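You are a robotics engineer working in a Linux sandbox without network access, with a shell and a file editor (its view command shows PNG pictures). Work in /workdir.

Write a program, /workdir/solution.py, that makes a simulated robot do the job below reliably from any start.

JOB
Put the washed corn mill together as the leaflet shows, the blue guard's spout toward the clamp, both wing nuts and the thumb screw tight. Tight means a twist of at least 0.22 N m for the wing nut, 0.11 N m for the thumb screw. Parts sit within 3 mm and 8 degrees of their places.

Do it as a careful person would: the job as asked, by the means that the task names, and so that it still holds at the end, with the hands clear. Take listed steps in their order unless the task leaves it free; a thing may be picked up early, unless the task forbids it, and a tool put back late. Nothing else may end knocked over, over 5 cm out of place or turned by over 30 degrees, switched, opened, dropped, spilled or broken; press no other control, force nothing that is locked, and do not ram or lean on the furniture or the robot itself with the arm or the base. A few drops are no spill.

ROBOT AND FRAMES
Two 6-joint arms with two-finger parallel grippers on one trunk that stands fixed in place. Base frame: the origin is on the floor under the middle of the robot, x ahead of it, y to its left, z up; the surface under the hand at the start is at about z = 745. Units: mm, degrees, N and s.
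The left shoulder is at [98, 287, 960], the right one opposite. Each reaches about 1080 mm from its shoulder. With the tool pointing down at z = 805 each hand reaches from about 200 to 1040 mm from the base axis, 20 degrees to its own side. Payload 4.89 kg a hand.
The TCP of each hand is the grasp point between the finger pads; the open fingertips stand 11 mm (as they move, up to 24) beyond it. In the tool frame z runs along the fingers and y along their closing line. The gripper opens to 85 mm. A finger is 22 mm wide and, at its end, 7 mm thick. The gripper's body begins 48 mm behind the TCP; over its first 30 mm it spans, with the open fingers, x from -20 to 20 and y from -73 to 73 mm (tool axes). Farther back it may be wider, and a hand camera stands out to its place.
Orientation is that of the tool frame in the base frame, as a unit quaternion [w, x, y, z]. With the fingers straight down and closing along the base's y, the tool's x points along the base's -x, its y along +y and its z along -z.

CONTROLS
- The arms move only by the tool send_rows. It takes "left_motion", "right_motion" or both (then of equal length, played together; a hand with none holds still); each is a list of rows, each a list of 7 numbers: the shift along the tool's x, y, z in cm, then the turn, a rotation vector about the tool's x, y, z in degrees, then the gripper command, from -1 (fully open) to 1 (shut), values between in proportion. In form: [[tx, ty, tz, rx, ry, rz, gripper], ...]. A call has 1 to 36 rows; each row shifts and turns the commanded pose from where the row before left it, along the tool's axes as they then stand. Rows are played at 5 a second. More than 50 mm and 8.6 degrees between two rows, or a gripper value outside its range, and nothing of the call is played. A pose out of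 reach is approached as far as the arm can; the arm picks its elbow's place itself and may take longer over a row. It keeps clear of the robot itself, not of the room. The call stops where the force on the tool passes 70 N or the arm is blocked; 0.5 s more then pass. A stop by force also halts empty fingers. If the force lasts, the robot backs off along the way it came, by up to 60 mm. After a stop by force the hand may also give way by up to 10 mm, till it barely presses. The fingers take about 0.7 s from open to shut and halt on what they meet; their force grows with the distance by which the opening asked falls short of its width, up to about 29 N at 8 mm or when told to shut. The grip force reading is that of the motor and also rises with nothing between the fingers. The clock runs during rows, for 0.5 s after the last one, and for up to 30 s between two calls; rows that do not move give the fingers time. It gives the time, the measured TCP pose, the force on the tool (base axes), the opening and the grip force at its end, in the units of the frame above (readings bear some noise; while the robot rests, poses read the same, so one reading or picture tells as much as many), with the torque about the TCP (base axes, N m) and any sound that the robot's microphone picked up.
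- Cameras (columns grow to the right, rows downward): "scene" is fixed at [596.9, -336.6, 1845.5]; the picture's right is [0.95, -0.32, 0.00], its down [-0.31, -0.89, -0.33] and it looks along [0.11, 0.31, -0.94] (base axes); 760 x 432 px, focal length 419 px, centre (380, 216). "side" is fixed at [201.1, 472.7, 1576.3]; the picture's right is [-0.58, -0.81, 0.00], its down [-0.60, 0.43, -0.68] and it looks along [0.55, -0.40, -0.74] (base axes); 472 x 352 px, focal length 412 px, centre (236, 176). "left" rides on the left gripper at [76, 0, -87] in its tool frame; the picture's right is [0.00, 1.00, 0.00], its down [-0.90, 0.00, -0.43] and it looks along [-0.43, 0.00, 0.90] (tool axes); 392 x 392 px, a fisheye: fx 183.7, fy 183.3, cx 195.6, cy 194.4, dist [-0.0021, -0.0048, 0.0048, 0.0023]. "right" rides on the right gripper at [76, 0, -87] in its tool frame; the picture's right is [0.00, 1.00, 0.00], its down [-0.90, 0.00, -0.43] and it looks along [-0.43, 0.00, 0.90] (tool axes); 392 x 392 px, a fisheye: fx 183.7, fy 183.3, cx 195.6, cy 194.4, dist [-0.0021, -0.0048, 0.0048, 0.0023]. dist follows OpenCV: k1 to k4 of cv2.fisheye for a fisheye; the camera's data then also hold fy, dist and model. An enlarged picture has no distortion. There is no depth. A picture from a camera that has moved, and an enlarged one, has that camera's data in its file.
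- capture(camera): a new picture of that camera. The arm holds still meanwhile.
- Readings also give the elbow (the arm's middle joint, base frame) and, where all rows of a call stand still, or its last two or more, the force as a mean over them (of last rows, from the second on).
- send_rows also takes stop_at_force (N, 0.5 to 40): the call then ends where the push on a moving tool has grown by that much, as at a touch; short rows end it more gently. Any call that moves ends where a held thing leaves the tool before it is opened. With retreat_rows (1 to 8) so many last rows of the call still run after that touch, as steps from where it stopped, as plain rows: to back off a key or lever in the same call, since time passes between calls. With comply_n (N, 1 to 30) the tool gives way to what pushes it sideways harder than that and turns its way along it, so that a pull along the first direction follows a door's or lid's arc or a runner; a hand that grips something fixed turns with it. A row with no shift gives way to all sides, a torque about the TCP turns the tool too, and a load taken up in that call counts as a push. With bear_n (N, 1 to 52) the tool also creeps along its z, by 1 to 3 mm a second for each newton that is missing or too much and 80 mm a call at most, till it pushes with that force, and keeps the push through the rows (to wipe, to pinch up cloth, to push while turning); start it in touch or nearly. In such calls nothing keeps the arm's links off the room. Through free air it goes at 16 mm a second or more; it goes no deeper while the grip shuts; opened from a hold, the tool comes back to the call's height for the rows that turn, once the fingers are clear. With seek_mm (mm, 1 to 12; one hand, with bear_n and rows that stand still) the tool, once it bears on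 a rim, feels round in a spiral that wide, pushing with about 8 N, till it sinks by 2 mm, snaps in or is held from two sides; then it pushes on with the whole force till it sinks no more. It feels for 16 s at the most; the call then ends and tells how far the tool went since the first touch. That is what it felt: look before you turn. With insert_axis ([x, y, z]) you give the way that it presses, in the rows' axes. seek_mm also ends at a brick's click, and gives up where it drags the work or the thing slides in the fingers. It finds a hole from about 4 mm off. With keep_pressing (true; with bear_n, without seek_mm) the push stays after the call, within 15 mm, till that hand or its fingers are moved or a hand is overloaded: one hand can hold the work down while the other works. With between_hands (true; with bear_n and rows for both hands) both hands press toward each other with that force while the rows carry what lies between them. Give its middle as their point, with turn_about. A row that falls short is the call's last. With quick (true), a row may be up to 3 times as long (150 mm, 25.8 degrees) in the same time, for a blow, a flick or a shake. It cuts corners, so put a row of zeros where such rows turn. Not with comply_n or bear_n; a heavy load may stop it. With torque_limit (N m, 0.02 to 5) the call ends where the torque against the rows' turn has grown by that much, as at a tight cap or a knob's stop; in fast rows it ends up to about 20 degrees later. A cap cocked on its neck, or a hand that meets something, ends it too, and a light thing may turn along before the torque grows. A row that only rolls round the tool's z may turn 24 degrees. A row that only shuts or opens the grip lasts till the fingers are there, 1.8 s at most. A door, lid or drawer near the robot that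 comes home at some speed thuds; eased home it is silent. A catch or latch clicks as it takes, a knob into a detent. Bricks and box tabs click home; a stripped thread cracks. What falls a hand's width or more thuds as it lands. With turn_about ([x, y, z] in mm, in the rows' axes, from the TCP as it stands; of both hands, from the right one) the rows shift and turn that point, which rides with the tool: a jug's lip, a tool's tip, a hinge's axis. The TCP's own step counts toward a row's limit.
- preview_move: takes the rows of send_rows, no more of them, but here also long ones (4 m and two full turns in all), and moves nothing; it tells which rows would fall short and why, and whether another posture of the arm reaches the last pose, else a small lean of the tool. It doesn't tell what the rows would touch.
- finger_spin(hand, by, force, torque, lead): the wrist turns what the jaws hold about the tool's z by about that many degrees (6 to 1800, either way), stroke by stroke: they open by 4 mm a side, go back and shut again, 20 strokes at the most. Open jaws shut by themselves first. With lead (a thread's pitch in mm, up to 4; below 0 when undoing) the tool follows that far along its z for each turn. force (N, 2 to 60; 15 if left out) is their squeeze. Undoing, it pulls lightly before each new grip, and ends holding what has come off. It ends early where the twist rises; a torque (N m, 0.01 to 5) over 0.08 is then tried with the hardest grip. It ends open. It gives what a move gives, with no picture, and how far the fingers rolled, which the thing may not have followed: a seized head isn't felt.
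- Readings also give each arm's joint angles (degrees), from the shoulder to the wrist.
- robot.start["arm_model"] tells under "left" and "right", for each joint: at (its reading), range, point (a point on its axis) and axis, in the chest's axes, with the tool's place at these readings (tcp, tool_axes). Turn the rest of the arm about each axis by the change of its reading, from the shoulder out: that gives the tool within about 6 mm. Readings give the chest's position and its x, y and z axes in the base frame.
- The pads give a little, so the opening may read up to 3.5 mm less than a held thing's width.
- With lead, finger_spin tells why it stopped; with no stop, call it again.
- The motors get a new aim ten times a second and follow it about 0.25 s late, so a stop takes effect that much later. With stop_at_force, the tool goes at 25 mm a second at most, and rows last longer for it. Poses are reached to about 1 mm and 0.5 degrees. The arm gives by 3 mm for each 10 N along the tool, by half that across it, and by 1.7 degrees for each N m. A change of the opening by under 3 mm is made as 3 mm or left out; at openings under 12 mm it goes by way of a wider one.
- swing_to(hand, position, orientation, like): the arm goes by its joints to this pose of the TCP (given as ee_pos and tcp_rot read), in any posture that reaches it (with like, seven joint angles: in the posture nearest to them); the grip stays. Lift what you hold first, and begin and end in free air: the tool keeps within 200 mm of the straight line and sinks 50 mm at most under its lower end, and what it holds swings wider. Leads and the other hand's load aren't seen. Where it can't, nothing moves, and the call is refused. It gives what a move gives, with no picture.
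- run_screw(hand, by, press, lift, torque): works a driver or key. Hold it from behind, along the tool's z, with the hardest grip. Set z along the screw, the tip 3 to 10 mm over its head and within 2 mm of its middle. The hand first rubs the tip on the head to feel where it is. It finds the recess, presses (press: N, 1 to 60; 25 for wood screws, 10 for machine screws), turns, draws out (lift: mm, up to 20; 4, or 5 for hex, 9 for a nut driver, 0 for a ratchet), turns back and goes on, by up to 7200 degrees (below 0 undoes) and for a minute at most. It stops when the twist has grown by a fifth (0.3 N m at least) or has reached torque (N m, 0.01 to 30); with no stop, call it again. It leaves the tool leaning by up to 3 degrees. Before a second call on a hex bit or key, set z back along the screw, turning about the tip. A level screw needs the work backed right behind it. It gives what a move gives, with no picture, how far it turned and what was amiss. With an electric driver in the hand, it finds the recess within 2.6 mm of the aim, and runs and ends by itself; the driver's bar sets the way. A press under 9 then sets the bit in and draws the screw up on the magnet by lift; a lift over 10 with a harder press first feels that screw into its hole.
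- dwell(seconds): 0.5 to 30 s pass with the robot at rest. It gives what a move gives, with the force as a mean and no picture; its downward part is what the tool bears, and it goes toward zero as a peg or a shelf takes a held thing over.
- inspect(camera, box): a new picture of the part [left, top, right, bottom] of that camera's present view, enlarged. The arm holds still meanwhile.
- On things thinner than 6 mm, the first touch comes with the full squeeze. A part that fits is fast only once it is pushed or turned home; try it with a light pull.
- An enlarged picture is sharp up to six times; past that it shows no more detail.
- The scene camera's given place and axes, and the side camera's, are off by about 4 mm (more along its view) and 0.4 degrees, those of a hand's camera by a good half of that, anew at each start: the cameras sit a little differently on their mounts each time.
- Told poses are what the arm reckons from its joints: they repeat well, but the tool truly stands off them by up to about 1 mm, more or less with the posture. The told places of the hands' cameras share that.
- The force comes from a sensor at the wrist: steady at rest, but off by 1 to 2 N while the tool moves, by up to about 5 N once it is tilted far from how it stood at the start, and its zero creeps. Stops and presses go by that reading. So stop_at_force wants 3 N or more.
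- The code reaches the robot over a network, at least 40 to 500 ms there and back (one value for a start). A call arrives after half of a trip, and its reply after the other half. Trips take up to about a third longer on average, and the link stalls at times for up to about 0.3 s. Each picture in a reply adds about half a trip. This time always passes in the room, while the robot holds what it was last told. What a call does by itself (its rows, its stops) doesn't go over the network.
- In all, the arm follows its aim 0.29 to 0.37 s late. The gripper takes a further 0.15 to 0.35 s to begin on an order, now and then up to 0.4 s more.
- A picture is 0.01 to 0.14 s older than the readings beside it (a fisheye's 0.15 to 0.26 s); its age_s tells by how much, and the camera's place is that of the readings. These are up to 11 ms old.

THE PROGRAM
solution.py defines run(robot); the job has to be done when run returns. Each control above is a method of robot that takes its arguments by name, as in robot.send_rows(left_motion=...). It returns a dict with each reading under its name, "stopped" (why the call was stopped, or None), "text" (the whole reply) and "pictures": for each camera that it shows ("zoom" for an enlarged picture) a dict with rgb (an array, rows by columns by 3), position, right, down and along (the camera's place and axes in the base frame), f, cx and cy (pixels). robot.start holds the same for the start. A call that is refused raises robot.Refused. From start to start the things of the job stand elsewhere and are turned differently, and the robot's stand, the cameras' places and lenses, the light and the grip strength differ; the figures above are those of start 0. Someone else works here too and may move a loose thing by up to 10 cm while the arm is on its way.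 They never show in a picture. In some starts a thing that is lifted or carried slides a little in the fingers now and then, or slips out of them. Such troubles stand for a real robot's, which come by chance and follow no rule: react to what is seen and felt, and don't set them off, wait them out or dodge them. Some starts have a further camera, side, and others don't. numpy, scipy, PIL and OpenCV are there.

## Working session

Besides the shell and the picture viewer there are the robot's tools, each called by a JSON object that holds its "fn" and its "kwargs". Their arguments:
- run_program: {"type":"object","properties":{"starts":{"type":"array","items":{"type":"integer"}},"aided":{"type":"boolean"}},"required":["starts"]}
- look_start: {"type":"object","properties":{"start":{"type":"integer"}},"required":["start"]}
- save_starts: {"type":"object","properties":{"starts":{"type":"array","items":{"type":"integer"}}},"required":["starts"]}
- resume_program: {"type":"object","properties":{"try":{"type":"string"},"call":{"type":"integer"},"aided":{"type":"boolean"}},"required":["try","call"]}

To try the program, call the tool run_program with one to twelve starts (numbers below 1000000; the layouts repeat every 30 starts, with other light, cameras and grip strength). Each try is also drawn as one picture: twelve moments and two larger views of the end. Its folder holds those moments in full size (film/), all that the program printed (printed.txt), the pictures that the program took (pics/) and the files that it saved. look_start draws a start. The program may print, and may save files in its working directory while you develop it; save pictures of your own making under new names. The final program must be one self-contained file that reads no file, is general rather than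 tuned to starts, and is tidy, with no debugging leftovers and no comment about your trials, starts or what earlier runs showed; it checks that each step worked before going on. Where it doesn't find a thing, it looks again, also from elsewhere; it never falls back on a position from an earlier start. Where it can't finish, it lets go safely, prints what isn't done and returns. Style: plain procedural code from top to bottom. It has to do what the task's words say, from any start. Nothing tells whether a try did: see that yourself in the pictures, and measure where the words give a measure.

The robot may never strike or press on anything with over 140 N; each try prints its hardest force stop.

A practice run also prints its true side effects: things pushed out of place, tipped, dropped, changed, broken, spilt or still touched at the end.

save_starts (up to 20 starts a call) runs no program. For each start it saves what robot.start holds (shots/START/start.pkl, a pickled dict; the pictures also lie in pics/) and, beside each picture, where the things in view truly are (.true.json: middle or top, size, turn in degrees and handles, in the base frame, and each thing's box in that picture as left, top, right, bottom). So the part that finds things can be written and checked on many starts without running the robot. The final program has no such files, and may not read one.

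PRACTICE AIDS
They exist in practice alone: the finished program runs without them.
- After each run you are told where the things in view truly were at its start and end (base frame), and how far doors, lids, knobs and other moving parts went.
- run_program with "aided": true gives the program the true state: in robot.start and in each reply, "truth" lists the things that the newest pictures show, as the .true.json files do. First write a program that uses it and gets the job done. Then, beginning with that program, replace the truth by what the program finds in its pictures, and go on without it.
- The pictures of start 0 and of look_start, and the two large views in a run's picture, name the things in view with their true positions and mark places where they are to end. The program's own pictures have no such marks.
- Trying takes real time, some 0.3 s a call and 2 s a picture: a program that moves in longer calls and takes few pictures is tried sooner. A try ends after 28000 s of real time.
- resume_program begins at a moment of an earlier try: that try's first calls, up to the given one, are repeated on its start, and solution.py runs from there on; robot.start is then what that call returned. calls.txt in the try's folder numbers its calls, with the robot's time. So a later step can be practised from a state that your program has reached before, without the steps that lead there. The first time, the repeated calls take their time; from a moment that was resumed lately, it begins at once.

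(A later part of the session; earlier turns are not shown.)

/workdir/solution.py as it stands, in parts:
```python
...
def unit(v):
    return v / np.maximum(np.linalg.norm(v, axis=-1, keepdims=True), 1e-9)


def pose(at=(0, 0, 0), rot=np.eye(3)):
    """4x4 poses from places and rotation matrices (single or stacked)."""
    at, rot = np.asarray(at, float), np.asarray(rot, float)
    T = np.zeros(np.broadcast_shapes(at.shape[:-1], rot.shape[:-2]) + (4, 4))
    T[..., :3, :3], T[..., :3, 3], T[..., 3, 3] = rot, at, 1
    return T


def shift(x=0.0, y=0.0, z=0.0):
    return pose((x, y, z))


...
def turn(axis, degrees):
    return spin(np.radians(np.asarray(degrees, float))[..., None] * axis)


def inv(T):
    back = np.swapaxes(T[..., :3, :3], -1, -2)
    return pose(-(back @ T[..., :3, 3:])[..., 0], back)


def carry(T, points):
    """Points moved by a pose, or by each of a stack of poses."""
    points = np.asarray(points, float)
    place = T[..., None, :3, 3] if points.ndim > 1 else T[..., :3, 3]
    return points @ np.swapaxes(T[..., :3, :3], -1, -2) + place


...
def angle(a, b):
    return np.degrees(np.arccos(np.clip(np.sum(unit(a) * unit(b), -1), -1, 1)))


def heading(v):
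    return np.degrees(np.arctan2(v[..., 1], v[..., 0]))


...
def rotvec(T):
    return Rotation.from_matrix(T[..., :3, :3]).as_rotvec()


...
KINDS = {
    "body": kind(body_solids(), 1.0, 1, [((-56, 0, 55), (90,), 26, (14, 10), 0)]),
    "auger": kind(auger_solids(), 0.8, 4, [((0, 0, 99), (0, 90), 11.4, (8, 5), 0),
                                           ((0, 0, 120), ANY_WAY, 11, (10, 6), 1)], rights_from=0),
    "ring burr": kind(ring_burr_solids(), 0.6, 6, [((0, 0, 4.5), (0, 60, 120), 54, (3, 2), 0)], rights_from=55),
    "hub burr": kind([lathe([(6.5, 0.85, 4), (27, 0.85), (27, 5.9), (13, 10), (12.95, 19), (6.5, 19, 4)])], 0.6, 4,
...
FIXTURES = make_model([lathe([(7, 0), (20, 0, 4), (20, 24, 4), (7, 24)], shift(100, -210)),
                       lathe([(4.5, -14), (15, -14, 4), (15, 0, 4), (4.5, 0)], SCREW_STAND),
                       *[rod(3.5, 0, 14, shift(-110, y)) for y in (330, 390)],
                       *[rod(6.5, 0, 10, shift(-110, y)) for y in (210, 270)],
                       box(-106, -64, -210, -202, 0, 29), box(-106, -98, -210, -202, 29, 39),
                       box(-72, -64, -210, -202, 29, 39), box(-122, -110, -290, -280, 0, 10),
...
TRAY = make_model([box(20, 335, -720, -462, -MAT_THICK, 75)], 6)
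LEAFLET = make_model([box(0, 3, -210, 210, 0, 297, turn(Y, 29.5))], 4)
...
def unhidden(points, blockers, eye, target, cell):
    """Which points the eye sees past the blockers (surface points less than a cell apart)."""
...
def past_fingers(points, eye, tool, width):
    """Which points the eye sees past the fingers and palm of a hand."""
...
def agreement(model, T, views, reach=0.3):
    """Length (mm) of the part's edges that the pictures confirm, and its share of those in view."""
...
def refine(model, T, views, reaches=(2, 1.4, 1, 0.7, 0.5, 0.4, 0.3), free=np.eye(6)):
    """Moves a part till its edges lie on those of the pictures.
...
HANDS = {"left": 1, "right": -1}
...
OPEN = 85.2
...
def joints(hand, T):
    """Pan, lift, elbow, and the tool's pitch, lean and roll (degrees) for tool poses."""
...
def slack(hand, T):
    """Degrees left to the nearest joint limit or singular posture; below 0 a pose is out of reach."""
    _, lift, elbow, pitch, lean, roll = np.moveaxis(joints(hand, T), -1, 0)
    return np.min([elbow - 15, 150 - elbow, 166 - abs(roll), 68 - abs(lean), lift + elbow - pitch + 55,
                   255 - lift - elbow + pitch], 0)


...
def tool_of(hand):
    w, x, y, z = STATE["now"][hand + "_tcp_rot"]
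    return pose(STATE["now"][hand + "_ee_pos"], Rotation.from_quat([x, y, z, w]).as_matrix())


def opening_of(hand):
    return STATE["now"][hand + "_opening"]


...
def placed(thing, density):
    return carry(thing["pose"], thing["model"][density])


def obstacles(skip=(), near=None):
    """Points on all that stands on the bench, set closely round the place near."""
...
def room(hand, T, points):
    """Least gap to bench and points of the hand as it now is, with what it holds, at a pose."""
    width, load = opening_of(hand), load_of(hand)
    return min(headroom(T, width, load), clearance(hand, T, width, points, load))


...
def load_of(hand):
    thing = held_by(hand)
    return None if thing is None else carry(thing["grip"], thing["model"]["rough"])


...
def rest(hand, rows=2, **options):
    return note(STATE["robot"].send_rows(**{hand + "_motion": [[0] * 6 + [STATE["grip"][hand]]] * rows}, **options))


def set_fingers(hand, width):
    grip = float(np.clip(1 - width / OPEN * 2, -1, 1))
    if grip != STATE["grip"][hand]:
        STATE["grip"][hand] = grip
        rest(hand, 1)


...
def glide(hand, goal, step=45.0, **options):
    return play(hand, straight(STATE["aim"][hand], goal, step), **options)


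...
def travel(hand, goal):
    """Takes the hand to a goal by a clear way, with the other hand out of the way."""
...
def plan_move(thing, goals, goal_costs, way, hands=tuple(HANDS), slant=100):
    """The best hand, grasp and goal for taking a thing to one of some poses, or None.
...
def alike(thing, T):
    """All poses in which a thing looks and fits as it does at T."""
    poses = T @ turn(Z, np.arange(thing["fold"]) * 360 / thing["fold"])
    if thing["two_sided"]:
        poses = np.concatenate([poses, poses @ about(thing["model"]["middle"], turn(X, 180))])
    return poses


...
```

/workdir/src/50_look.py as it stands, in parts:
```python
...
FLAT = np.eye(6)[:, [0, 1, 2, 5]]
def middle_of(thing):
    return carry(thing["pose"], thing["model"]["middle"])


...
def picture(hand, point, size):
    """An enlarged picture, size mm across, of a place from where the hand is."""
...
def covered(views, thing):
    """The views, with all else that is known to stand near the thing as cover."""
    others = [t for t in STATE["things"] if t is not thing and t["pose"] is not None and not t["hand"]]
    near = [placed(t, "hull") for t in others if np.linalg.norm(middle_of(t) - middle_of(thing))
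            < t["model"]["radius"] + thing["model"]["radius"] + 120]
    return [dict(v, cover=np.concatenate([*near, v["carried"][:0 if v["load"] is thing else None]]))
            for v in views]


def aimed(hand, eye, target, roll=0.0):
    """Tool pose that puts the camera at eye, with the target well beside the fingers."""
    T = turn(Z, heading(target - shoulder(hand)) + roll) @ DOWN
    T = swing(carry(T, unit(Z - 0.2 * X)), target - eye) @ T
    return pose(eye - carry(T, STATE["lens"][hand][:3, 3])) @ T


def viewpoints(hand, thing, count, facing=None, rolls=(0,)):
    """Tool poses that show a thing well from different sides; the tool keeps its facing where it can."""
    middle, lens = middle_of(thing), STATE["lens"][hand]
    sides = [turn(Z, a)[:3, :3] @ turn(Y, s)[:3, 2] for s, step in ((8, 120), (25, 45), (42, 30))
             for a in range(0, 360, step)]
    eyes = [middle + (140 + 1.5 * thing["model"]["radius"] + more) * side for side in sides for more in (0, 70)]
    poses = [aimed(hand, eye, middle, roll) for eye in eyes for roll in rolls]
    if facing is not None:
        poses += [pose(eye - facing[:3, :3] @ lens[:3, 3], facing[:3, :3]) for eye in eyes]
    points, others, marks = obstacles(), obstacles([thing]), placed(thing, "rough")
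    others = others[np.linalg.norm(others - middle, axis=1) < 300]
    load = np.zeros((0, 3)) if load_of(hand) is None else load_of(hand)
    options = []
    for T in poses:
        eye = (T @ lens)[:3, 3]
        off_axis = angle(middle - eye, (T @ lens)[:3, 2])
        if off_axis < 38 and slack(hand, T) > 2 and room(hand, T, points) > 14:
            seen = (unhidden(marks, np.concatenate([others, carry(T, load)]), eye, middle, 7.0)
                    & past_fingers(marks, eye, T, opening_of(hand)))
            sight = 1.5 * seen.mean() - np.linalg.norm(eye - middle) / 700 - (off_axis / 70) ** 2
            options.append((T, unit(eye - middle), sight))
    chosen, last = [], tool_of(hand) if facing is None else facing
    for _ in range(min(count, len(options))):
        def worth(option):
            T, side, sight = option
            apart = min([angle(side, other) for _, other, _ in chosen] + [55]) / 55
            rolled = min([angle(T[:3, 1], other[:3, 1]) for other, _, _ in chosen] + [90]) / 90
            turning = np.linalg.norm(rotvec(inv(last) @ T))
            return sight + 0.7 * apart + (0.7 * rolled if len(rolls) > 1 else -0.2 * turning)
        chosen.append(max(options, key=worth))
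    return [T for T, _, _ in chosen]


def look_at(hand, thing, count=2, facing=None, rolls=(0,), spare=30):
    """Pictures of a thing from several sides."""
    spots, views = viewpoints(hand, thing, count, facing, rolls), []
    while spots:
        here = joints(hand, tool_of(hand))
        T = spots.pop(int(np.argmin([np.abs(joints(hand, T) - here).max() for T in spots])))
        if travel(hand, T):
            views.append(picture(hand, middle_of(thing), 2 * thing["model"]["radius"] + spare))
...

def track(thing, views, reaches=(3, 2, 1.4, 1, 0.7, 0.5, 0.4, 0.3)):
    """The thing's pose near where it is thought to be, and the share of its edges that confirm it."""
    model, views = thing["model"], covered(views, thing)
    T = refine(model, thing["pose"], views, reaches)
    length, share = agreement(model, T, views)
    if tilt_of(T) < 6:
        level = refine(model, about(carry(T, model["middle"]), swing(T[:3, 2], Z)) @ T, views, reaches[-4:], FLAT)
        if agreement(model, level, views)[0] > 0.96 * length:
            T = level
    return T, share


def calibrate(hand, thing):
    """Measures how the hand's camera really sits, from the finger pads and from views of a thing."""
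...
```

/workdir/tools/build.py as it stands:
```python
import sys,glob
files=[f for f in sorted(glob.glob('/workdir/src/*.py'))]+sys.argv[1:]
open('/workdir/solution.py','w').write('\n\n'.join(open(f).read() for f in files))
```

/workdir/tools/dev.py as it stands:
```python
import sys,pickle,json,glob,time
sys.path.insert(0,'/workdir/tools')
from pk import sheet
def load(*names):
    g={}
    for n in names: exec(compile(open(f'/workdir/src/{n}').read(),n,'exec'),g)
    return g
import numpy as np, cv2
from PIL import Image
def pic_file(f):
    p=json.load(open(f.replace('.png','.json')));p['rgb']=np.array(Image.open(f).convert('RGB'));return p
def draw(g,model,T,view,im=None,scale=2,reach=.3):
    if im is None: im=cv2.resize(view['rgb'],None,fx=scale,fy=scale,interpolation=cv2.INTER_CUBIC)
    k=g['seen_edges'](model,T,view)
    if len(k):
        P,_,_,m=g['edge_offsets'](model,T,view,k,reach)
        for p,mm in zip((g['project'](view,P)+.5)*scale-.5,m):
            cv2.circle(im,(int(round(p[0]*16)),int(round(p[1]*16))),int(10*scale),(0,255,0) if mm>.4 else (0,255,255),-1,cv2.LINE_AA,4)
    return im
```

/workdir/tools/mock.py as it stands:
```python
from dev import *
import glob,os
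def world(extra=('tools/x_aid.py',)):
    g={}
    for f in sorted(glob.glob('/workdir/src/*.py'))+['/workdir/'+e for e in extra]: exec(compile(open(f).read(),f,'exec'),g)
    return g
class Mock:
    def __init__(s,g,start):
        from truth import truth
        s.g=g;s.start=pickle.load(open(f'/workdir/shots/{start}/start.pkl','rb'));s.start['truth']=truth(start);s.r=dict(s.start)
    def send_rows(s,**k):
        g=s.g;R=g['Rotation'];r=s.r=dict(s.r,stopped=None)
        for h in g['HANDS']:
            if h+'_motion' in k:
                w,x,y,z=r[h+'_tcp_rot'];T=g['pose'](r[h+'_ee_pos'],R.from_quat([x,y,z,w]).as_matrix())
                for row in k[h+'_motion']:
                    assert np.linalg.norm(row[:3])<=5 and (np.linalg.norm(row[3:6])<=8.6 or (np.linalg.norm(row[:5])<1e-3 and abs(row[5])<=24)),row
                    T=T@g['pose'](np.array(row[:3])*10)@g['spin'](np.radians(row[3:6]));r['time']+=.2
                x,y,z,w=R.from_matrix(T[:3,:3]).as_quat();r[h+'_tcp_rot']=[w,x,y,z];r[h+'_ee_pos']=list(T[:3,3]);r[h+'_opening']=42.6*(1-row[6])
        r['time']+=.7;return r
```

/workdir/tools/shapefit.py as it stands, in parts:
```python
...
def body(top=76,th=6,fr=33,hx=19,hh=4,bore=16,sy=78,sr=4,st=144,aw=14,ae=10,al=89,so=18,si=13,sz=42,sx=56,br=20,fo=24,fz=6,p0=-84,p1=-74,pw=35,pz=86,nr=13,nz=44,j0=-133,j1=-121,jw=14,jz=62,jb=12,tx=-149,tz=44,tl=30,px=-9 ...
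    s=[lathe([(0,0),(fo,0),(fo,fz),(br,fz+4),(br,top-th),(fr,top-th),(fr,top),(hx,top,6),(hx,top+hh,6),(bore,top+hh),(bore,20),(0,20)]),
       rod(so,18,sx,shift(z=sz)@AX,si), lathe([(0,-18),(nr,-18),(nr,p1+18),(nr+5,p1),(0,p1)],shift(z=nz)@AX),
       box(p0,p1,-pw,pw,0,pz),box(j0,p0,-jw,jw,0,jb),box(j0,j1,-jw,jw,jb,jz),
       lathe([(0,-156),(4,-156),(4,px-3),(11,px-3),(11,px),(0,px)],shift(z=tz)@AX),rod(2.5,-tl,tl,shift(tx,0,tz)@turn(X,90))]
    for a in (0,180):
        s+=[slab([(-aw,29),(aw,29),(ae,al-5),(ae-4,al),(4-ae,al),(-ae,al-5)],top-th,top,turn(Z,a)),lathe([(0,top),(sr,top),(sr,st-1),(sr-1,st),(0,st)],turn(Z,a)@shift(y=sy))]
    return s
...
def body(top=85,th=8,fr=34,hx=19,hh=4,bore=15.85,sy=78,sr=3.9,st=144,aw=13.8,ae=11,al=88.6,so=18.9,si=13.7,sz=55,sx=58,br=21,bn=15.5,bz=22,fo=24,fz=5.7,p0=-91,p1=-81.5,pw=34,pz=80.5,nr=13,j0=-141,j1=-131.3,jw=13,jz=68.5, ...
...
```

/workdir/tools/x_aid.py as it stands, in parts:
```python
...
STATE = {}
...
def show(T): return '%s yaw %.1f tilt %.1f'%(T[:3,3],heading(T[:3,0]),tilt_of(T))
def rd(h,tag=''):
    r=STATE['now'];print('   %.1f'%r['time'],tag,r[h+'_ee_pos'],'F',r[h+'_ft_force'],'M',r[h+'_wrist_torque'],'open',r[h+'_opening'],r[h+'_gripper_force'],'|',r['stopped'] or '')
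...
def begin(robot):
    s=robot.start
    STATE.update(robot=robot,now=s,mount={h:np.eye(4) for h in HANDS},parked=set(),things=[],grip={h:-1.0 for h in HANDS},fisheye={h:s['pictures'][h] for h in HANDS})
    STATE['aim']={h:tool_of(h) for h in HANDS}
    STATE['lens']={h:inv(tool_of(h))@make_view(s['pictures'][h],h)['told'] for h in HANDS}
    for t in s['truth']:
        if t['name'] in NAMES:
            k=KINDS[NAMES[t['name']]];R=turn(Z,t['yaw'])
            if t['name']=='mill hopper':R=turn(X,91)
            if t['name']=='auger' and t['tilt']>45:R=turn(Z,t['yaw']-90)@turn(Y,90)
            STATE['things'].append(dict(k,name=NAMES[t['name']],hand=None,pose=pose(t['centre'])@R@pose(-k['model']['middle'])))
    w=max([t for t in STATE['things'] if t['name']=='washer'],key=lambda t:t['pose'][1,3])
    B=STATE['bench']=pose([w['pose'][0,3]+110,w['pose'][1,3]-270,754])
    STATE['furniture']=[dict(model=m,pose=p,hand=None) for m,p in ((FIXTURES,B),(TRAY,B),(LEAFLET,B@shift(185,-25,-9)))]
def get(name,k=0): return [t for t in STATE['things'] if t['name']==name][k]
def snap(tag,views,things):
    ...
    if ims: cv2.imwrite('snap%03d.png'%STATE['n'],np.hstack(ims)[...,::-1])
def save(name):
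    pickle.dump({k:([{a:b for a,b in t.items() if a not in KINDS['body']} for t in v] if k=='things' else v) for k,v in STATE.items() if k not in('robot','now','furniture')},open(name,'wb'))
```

```bash
cd /workdir
./py - <<'EOF'
s=open('src/50_look.py').read()
a=s.index('def viewpoints');b=s.index('def track')
s=s[:a]+'''def viewpoints(hand, thing, count, facing=None, rolls=(0,)):
    """Tool poses that show a thing well from different sides; the tool keeps its facing where it can."""
    middle, lens = middle_of(thing), STATE["lens"][hand]
    sides = [turn(Z, a)[:3, :3] @ turn(Y, s)[:3, 2] for s, step in ((8, 120), (25, 45), (42, 30))
             for a in range(0, 360, step)]
    eyes = [middle + (140 + 1.5 * thing["model"]["radius"] + more) * side for side in sides for more in (0, 70)]
    poses = [aimed(hand, eye, middle, roll) for eye in eyes for roll in rolls]
    if facing is not None:
        poses += [pose(eye - facing[:3, :3] @ lens[:3, 3], facing[:3, :3]) for eye in eyes]
    points, others, marks = obstacles(), obstacles(thing.get("pieces", [thing])), placed(thing, "rough")
    others = others[np.linalg.norm(others - middle, axis=1) < 300]
    load = np.zeros((0, 3)) if load_of(hand) is None else load_of(hand)
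    options = []
    for T in poses:
        eye = (T @ lens)[:3, 3]
        off_axis = angle(middle - eye, (T @ lens)[:3, 2])
        if off_axis < 38 and slack(hand, T) > 2 and room(hand, T, points) > 14:
            seen = (unhidden(marks, np.concatenate([others, carry(T, load)]), eye, middle, 7.0)
                    & past_fingers(marks, eye, T, opening_of(hand)))
            sight = 1.5 * seen.mean() - np.linalg.norm(eye - middle) / 700 - (off_axis / 70) ** 2
            options.append((T, unit(eye - middle), sight))
    chosen, last = [], tool_of(hand) if facing is None else facing
    for _ in range(min(count, len(options))):
        def worth(option):
            T, side, sight = option
            apart = min([angle(side, other) for _, other, _ in chosen] + [55]) / 55
            rolled = min([angle(T[:3, 1], other[:3, 1]) for other, _, _ in chosen] + [90]) / 90
            turning = np.linalg.norm(rotvec(inv(last) @ T))
            return sight + 0.7 * apart + (0.7 * rolled if len(rolls) > 1 else -0.2 * turning)
        chosen.append(max(options, key=worth))
    return [T for T, _, _ in chosen]


def look_at(hand, thing, count=2, facing=None, rolls=(0,), spare=30):
    """Pictures of a thing from several sides."""
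    spots, views = viewpoints(hand, thing, count, facing, rolls), []
    while spots:
        here = joints(hand, tool_of(hand))
        T = spots.pop(int(np.argmin([np.abs(joints(hand, T) - here).max() for T in spots])))
        if travel(hand, T):
            views.append(picture(hand, middle_of(thing), 2 * thing["model"]["radius"] + spare))
    return views


def patch(pieces, point, radius):
    """What lies of some things within a radius of a point, as one thing."""
    def gather(key, near):
        return np.concatenate([t["model"][key][near(t)] @ t["pose"][:3, :3].T for t in pieces])

    def within(key, reach):
        return np.concatenate([p[np.linalg.norm(p - point, axis=1) < reach] for p in (placed(t, key) for t in pieces)])

    def near(t):
        return np.linalg.norm(placed(t, "at") - point, axis=1) < radius

    model = dict({key: gather(key, near) for key in ("along", "n1", "n2")}, at=within("at", radius),
                 sharp=np.concatenate([t["model"]["sharp"][near(t)] for t in pieces]), step=1.0, middle=point,
                 radius=radius, skin=within("skin", radius + 50), rough=within("rough", radius))
    return dict(model=model, pose=np.eye(4), pieces=pieces)


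'''+s[b:]
s=s.replace('''    others = [t for t in STATE["things"] if t is not thing and t["pose"] is not None and not t["hand"]]
''','''    others = [t for t in STATE["things"] if t["pose"] is not None and not t["hand"]
              and not any(t is piece for piece in thing.get("pieces", [thing]))]
''')
open('src/50_look.py','w').write(s)
s=open('tools/x_aid.py').read()
a=s.index('def save(')
s=s[:a]+'''class Counted:
    def __init__(s,robot,n=0): s.robot=robot;s.n=n;s.start=robot.start;s.Refused=robot.Refused
    def __getattr__(s,k):
        f=getattr(s.robot,k)
        def call(**a): s.n+=1;s.last=k;return f(**a)
        return call
def checkpoint(name):
    R=STATE['robot']
    if R.last=='inspect': rest('left',1)
    S={k:v for k,v in STATE.items() if k not in('robot','now','furniture','things')}
    S['things']=[{a:b for a,b in t.items() if a not in KINDS['body']} for t in STATE['things']];S['furn']=[t['pose'] for t in STATE['furniture']];S['calls']=R.n
    S['fisheye']={h:dict(v,rgb=np.zeros(v['rgb'].shape[:2]+(0,))) for h,v in S['fisheye'].items()}
    pickle.dump(S,open('cp_%s.pkl'%name,'wb'));print('CHECKPOINT',name,'call',R.n,'t',STATE['now']['time'])
def restore(robot):
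    import base64
    S=pickle.loads(base64.b64decode(SAVED));STATE.update(S,robot=Counted(robot,S['calls']),now=robot.start)
    STATE['things']=[dict(KINDS[t['name']],**t) for t in S['things']]
    STATE['furniture']=[dict(model=m,pose=p,hand=None) for m,p in zip((FIXTURES,TRAY,LEAFLET),S['furn'])]
'''
s=s.replace("STATE.update(robot=robot,now=s,","STATE.update(robot=Counted(robot),now=s,")
open('tools/x_aid.py','w').write(s)
open('tools/build.py','w').write('''import sys,glob,base64,pickle
args=sys.argv[1:];tail=''
for a in [a for a in args if a.endswith('.pkl')]:
    args.remove(a);b=open(a,'rb').read();tail='\\nSAVED=%r\\n'%base64.b64encode(b);print('resume at call',pickle.loads(b)['calls'])
files=sorted(glob.glob('/workdir/src/*.py'))+args
open('/workdir/solution.py','w').write('\\n\\n'.join(open(f).read() for f in files)+tail)
''')
s=open('tools/mock.py').read().replace("class Mock:\n","class Mock:\n    Refused=Exception\n");open('tools/mock.py','w').write(s)
EOF
cat > tmp/e3lib.py <<'EOF'
def close_look(thing,h,facing,count=2):
    V=look_at(h,thing,count,facing=facing);T,share=track(thing,V)
    if share<.45:
        T,share=max([track(dict(thing,pose=pose(d)@thing['pose']@turn(Z,a),pieces=[thing]),V) for d,a in RETRY(thing)],key=lambda r:r[1])
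    print(thing['name'],'was',show(thing['pose']),'now',show(T),'share %.2f'%share,len(V));thing['pose']=T;snap(thing['name'],V,[thing]);return V
def RETRY(t):
    s=unit(np.cross(t['pose'][:3,2],Z));return [(s*d,a) for d in range(-28,29,4) for a in ((0,90,180,270) if t['name']=='auger' else (0,))]
def pick(thing,plan):
    h=plan['hand'];G=thing['pose']@plan['hold']
    set_fingers(h,plan['wide']);assert travel(h,G@shift(z=-45));glide(h,G@shift(z=-12));glide(h,G,stop_at_force=10);rd(h,'down')
    set_fingers(h,0);rd(h,'shut');E=inv(G)@tool_of(h);print('      err',E[:3,3])
    thing['grip']=shift(-E[0,3],0,-E[2,3])@inv(plan['hold']);thing['hand']=h
    glide(h,shift(z=30)@STATE['aim'][h]);rd(h,'lifted')
def fitted(): return [t for t in STATE['things'] if t.get('fitted')]
def in_hand(thing):
    h=thing['hand'];v=picture(h,middle_of(thing),2*thing['model']['radius']+25);V=covered([v],thing);R=tool_of(h)[:3,:3];m=thing['model'];out=[]
    for tag,free in (('xy',np.r_[R[:,:2],np.zeros((3,2))]),('xy+pitch',np.c_[np.r_[R[:,:2],np.zeros((3,2))],np.r_[0,0,0,R[:,1]]]),('xz+pitch',np.c_[np.r_[R[:,::2],np.zeros((3,2))],np.r_[0,0,0,R[:,1]]]),('all',np.eye(6))):
        T=refine(m,thing['pose'],V,(3,2,1.4,1,.7,.5,.4,.3),free);out.append(T)
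        print('    in hand',tag,(carry(T,m['middle'])-middle_of(thing))@R,np.degrees(rotvec(T@inv(thing['pose'])))@R,'%.0f %.2f'%agreement(m,T,V))
    thing['grip']=inv(tool_of(h))@out[1];thing['pose']=out[1];snap('held',[v],[thing])
def put(thing,seat,lead,focus,radius,base=None,slant=100,hands=tuple(HANDS),let=True):
    print('=====',thing['name'],STATE['now']['time']);t0=time.process_time()
    way=seat()[:3,2]*(lead+12)
    p=plan_move(thing,alike(thing,seat()),0,way,hands,slant);h=p['hand']
    set_fingers(h,OPEN);close_look(thing,h,thing['pose']@p['hold']);p=plan_move(thing,alike(thing,seat()),0,way,(h,),slant)
    print('  plan',h,'pick',show(thing['pose']@p['hold']),'place',show(p['goal']@p['hold']),p['wide'],p['wide_there'],'cost %.1f cpu %.1f'%(p['cost'],time.process_time()-t0))
    var=inv(seat())@p['goal'];pick(thing,p)
    hover=lambda up:pose(seat()[:3,2]*up)@seat()@var@inv(thing['grip'])
    P=patch(fitted(),carry(get('body')['pose'],focus),radius);V=look_at(h,P,2,hover(lead+12),spare=10)
    in_hand(thing)
    assert travel(h,hover(lead+12));V.append(picture(h,middle_of(P),2*radius+10))
    W=covered(V,P);D=refine(P['model'],P['pose'],W,(3,2,1.4,1,.7,.5,.4,.3),FLAT if radius>60 else np.eye(6)[:,:3]);print('  assembly moved',carry(D,middle_of(P))-middle_of(P),'%.2f'%heading(D[:3,0]),'%.0f %.2f'%agreement(P['model'],D,W))
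    for t in fitted(): t['pose']=D@t['pose']
    P['pose']=D;snap('target',V,[P])
    if base: T,s=track(base,V);print('  base',show(inv(get('body')['pose'])@base['pose']),'->',show(inv(get('body')['pose'])@T),'%.2f'%s);base['pose']=T
    rel=lambda:'rel '+show(inv(seat()@var)@thing['pose'])
    glide(h,hover(lead+4));rd(h,rel())
    ok=glide(h,hover(-1.5),3,stop_at_force=7);rd(h,rel())
    STATE['last']=(h,hover,rel,p)
    if let: letgo(thing)
def letgo(thing):
    h,hover,rel,p=STATE['last']
    set_fingers(h,p['wide_there']);thing['hand']=None;thing['fitted']=True;glide(h,STATE['aim'][h]@shift(z=-45))
    close_look(thing,h,tool_of(h));print('  RESULT',rel(),'in body',show(inv(get('body')['pose'])@thing['pose']))
B=lambda *a:get('body')['pose']@shift(*a)
EOF
cat > tmp/e3.py <<'EOF'
def run(robot):
    begin(robot)
    STATE['things'].append(dict(KINDS['thumb screw'],name='thumb screw',hand=None,pose=pose([929.7,-443,767])@turn(Z,28)@turn(Y,106)@turn(Z,90)))
    h='right';body=get('body')
    for h,n in (('left','guard'),('right','body')):
        calibrate(h,get(n));M=STATE['mount'][h];print(h,M[:3,3],np.degrees(rotvec(M)))
    p=plan_move(body,np.array([pose([765,-50,754])@turn(Z,-90)]),0,15*Z,('right',))
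    close_look(body,h,body['pose']@p['hold']);pick(body,p)
    G=p['goal']@inv(body['grip']);glide(h,shift(z=15)@G,20);glide(h,shift(z=-1)@G,4);rd(h,'down');set_fingers(h,40);body['hand']=None;glide(h,STATE['aim'][h]@shift(z=-90))
    close_look(body,h,tool_of(h));body['fitted']=True
    a=get('auger');a['pose']=pose([821,-254.1,768.6])@turn(Z,70.3)@turn(Y,90)@turn(Z,90);set_fingers(h,OPEN);close_look(a,h,None)
    checkpoint('auger')
    put(a,lambda:B(0,0,4),88,(0,0,87),40,let=False)
    checkpoint('auger_in')
EOF
./py tools/build.py tools/x_aid.py tmp/e3lib.py tmp/e3.py
```

```text
(no output)
```

{"fn": "run_program", "kwargs": {"starts": [16], "aided": true}}

```text
start 16: the program crashed; ended at 102 s after 58 calls; force stops 0; side effects: none; picture: runs/010_start16/film.png
truly, at the start (base frame, mm): mill body middle [795.0, -13.0, 826.0], turned -178.0 degrees; auger middle [844.0, -190.0, 769.0], turned 160.0 degrees; ring burr middle [798.0, 368.0, 758.0], turned 54.0 degrees; hub burr middle [785.0, 260.0, 763.0], turned -90.0 degrees; meal guard middle [841.0, 136.0, 765.0], turned -159.0 degrees; thrust ring middle [768.0, -450.0, 757.0], turned -149.0 degrees; mill spring middle [856.0, -422.0, 761.0], turned -164.0 degrees; thrust cup middle [770.0, -175.0, 760.0], turned -34.0 degrees; mill yoke middle [947.0, 347.0, 779.0], turned -149.0 degrees; spacer sleeve middle [735.0, 289.0, 769.0], turned -1.0 degrees; fibre washer middle [705.0, 230.0, 766.0], turned -90.0 degrees; spacer sleeve middle [725.0, 388.0, 769.0], turned -163.0 degrees; fibre washer middle [705.0, 170.0, 766.0], turned -90.0 degrees; mill hopper middle [730.0, -279.0, 796.0], turned 90.0 degrees; wing nut middle [863.0, 335.0, 764.0], turned -90.0 degrees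; wing nut middle [863.0, 250.0, 764.0], turned -90.0 degrees
truly, at the end (base frame, mm): mill body middle [766.0, 1.0, 826.0], turned -91.0 degrees; auger middle [821.0, -182.0, 769.0], turned -20.0 degrees; ring burr middle [798.0, 368.0, 758.0], turned 54.0 degrees; hub burr middle [785.0, 260.0, 763.0], turned -90.0 degrees; meal guard middle [841.0, 136.0, 765.0], turned -159.0 degrees; thrust ring middle [768.0, -450.0, 757.0], turned -149.0 degrees; mill spring middle [856.0, -422.0, 761.0], turned -164.0 degrees; thrust cup middle [770.0, -175.0, 760.0], turned -34.0 degrees; mill yoke middle [947.0, 347.0, 779.0], turned -149.0 degrees; spacer sleeve middle [735.0, 289.0, 769.0], turned -1.0 degrees; fibre washer middle [705.0, 230.0, 766.0], turned -90.0 degrees; spacer sleeve middle [725.0, 388.0, 769.0], turned -163.0 degrees; fibre washer middle [705.0, 170.0, 766.0], turned -90.0 degrees; mill hopper middle [730.0, -279.0, 796.0], turned 90.0 degrees; wing nut middle [863.0, 335.0, 764.0], turned -90.0 degrees; wing nut middle [863.0, 250.0, 764.0], turned -90.0 degrees
left [-0.27  2.09  1.93] [0.34 0.27 0.05]
right [-0.3  -0.94 -0.1 ] [-0.25  0.11 -0.34]
body was [746.98 -15.52 752.99] yaw -178.2 tilt 0.2 now [747.01 -15.68 754.12] yaw -178.4 tilt 0.0 share 0.66 2
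   70.5 down [802.9, -13.8, 819.8] F [0.0, 0.2, 0.8] M [-0.03, 0.0, 0.02] open 40.0 0.0 | 
   72.0 shut [802.9, -13.1, 820.0] F [-0.2, 2.7, 2.0] M [0.03, -0.06, 0.03] open 27.6 24.0 | 
      err [ 0.06  1.01 -1.14]
   73.0 lifted [802.3, -14.6, 846.8] F [-0.3, -0.4, -17.9] M [0.05, -0.23, -0.03] open 25.7 23.6 | 
   77.8 down [765.1, 6.4, 825.9] F [-5.6, -1.8, -2.7] M [-0.04, -0.14, -0.06] open 26.0 23.6 | 
body was [764.32 -49.89 761.  ] yaw -91.0 tilt 0.6 now [764.85 -47.73 753.03] yaw -91.2 tilt 0.0 share 0.65 2
auger was [ 821.  -254.1  768.6] yaw 160.3 tilt 90.0 now [ 797.92 -246.36  768.02] yaw -24.2 tilt 90.4 share 0.46 2
CHECKPOINT auger call 58 t 102.0
===== auger 102.0
Traceback (most recent call last):
  File "solution.py", line 1009, in run
    put(a,lambda:B(0,0,4),88,(0,0,87),40,let=False)
    ~~~^^^^^^^^^^^^^^^^^^^^^^^^^^^^^^^^^^^^^^^^^^^^
  File "solution.py", line 973, in put
    p=plan_move(thing,alike(thing,seat()),0,way,hands,slant);h=p['hand']
                                                               ~^^^^^^^^
TypeError: 'NoneType' object is not subscriptable
```

```bash
cd /workdir && ls && wc -l src/*.py tools/*.py tmp/e3*.py
```

```text
pics
py
runs
shots
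solution.py
src
start0
tmp
tools
  163 src/10_geom.py
  108 src/20_parts.py
  144 src/30_fit.py
  242 src/40_arm.py
  138 src/50_look.py
   86 src/60_handle.py
    6 tools/build.py
   19 tools/dev.py
   21 tools/mock.py
   15 tools/mont.py
   16 tools/pk.py
  129 tools/shapefit.py
   16 tools/truth.py
   54 tools/x_aid.py
   77 tools/x_lib.py
   35 tools/x_lib2.py
   14 tmp/e3.py
   45 tmp/e3lib.py
 1328 total
```

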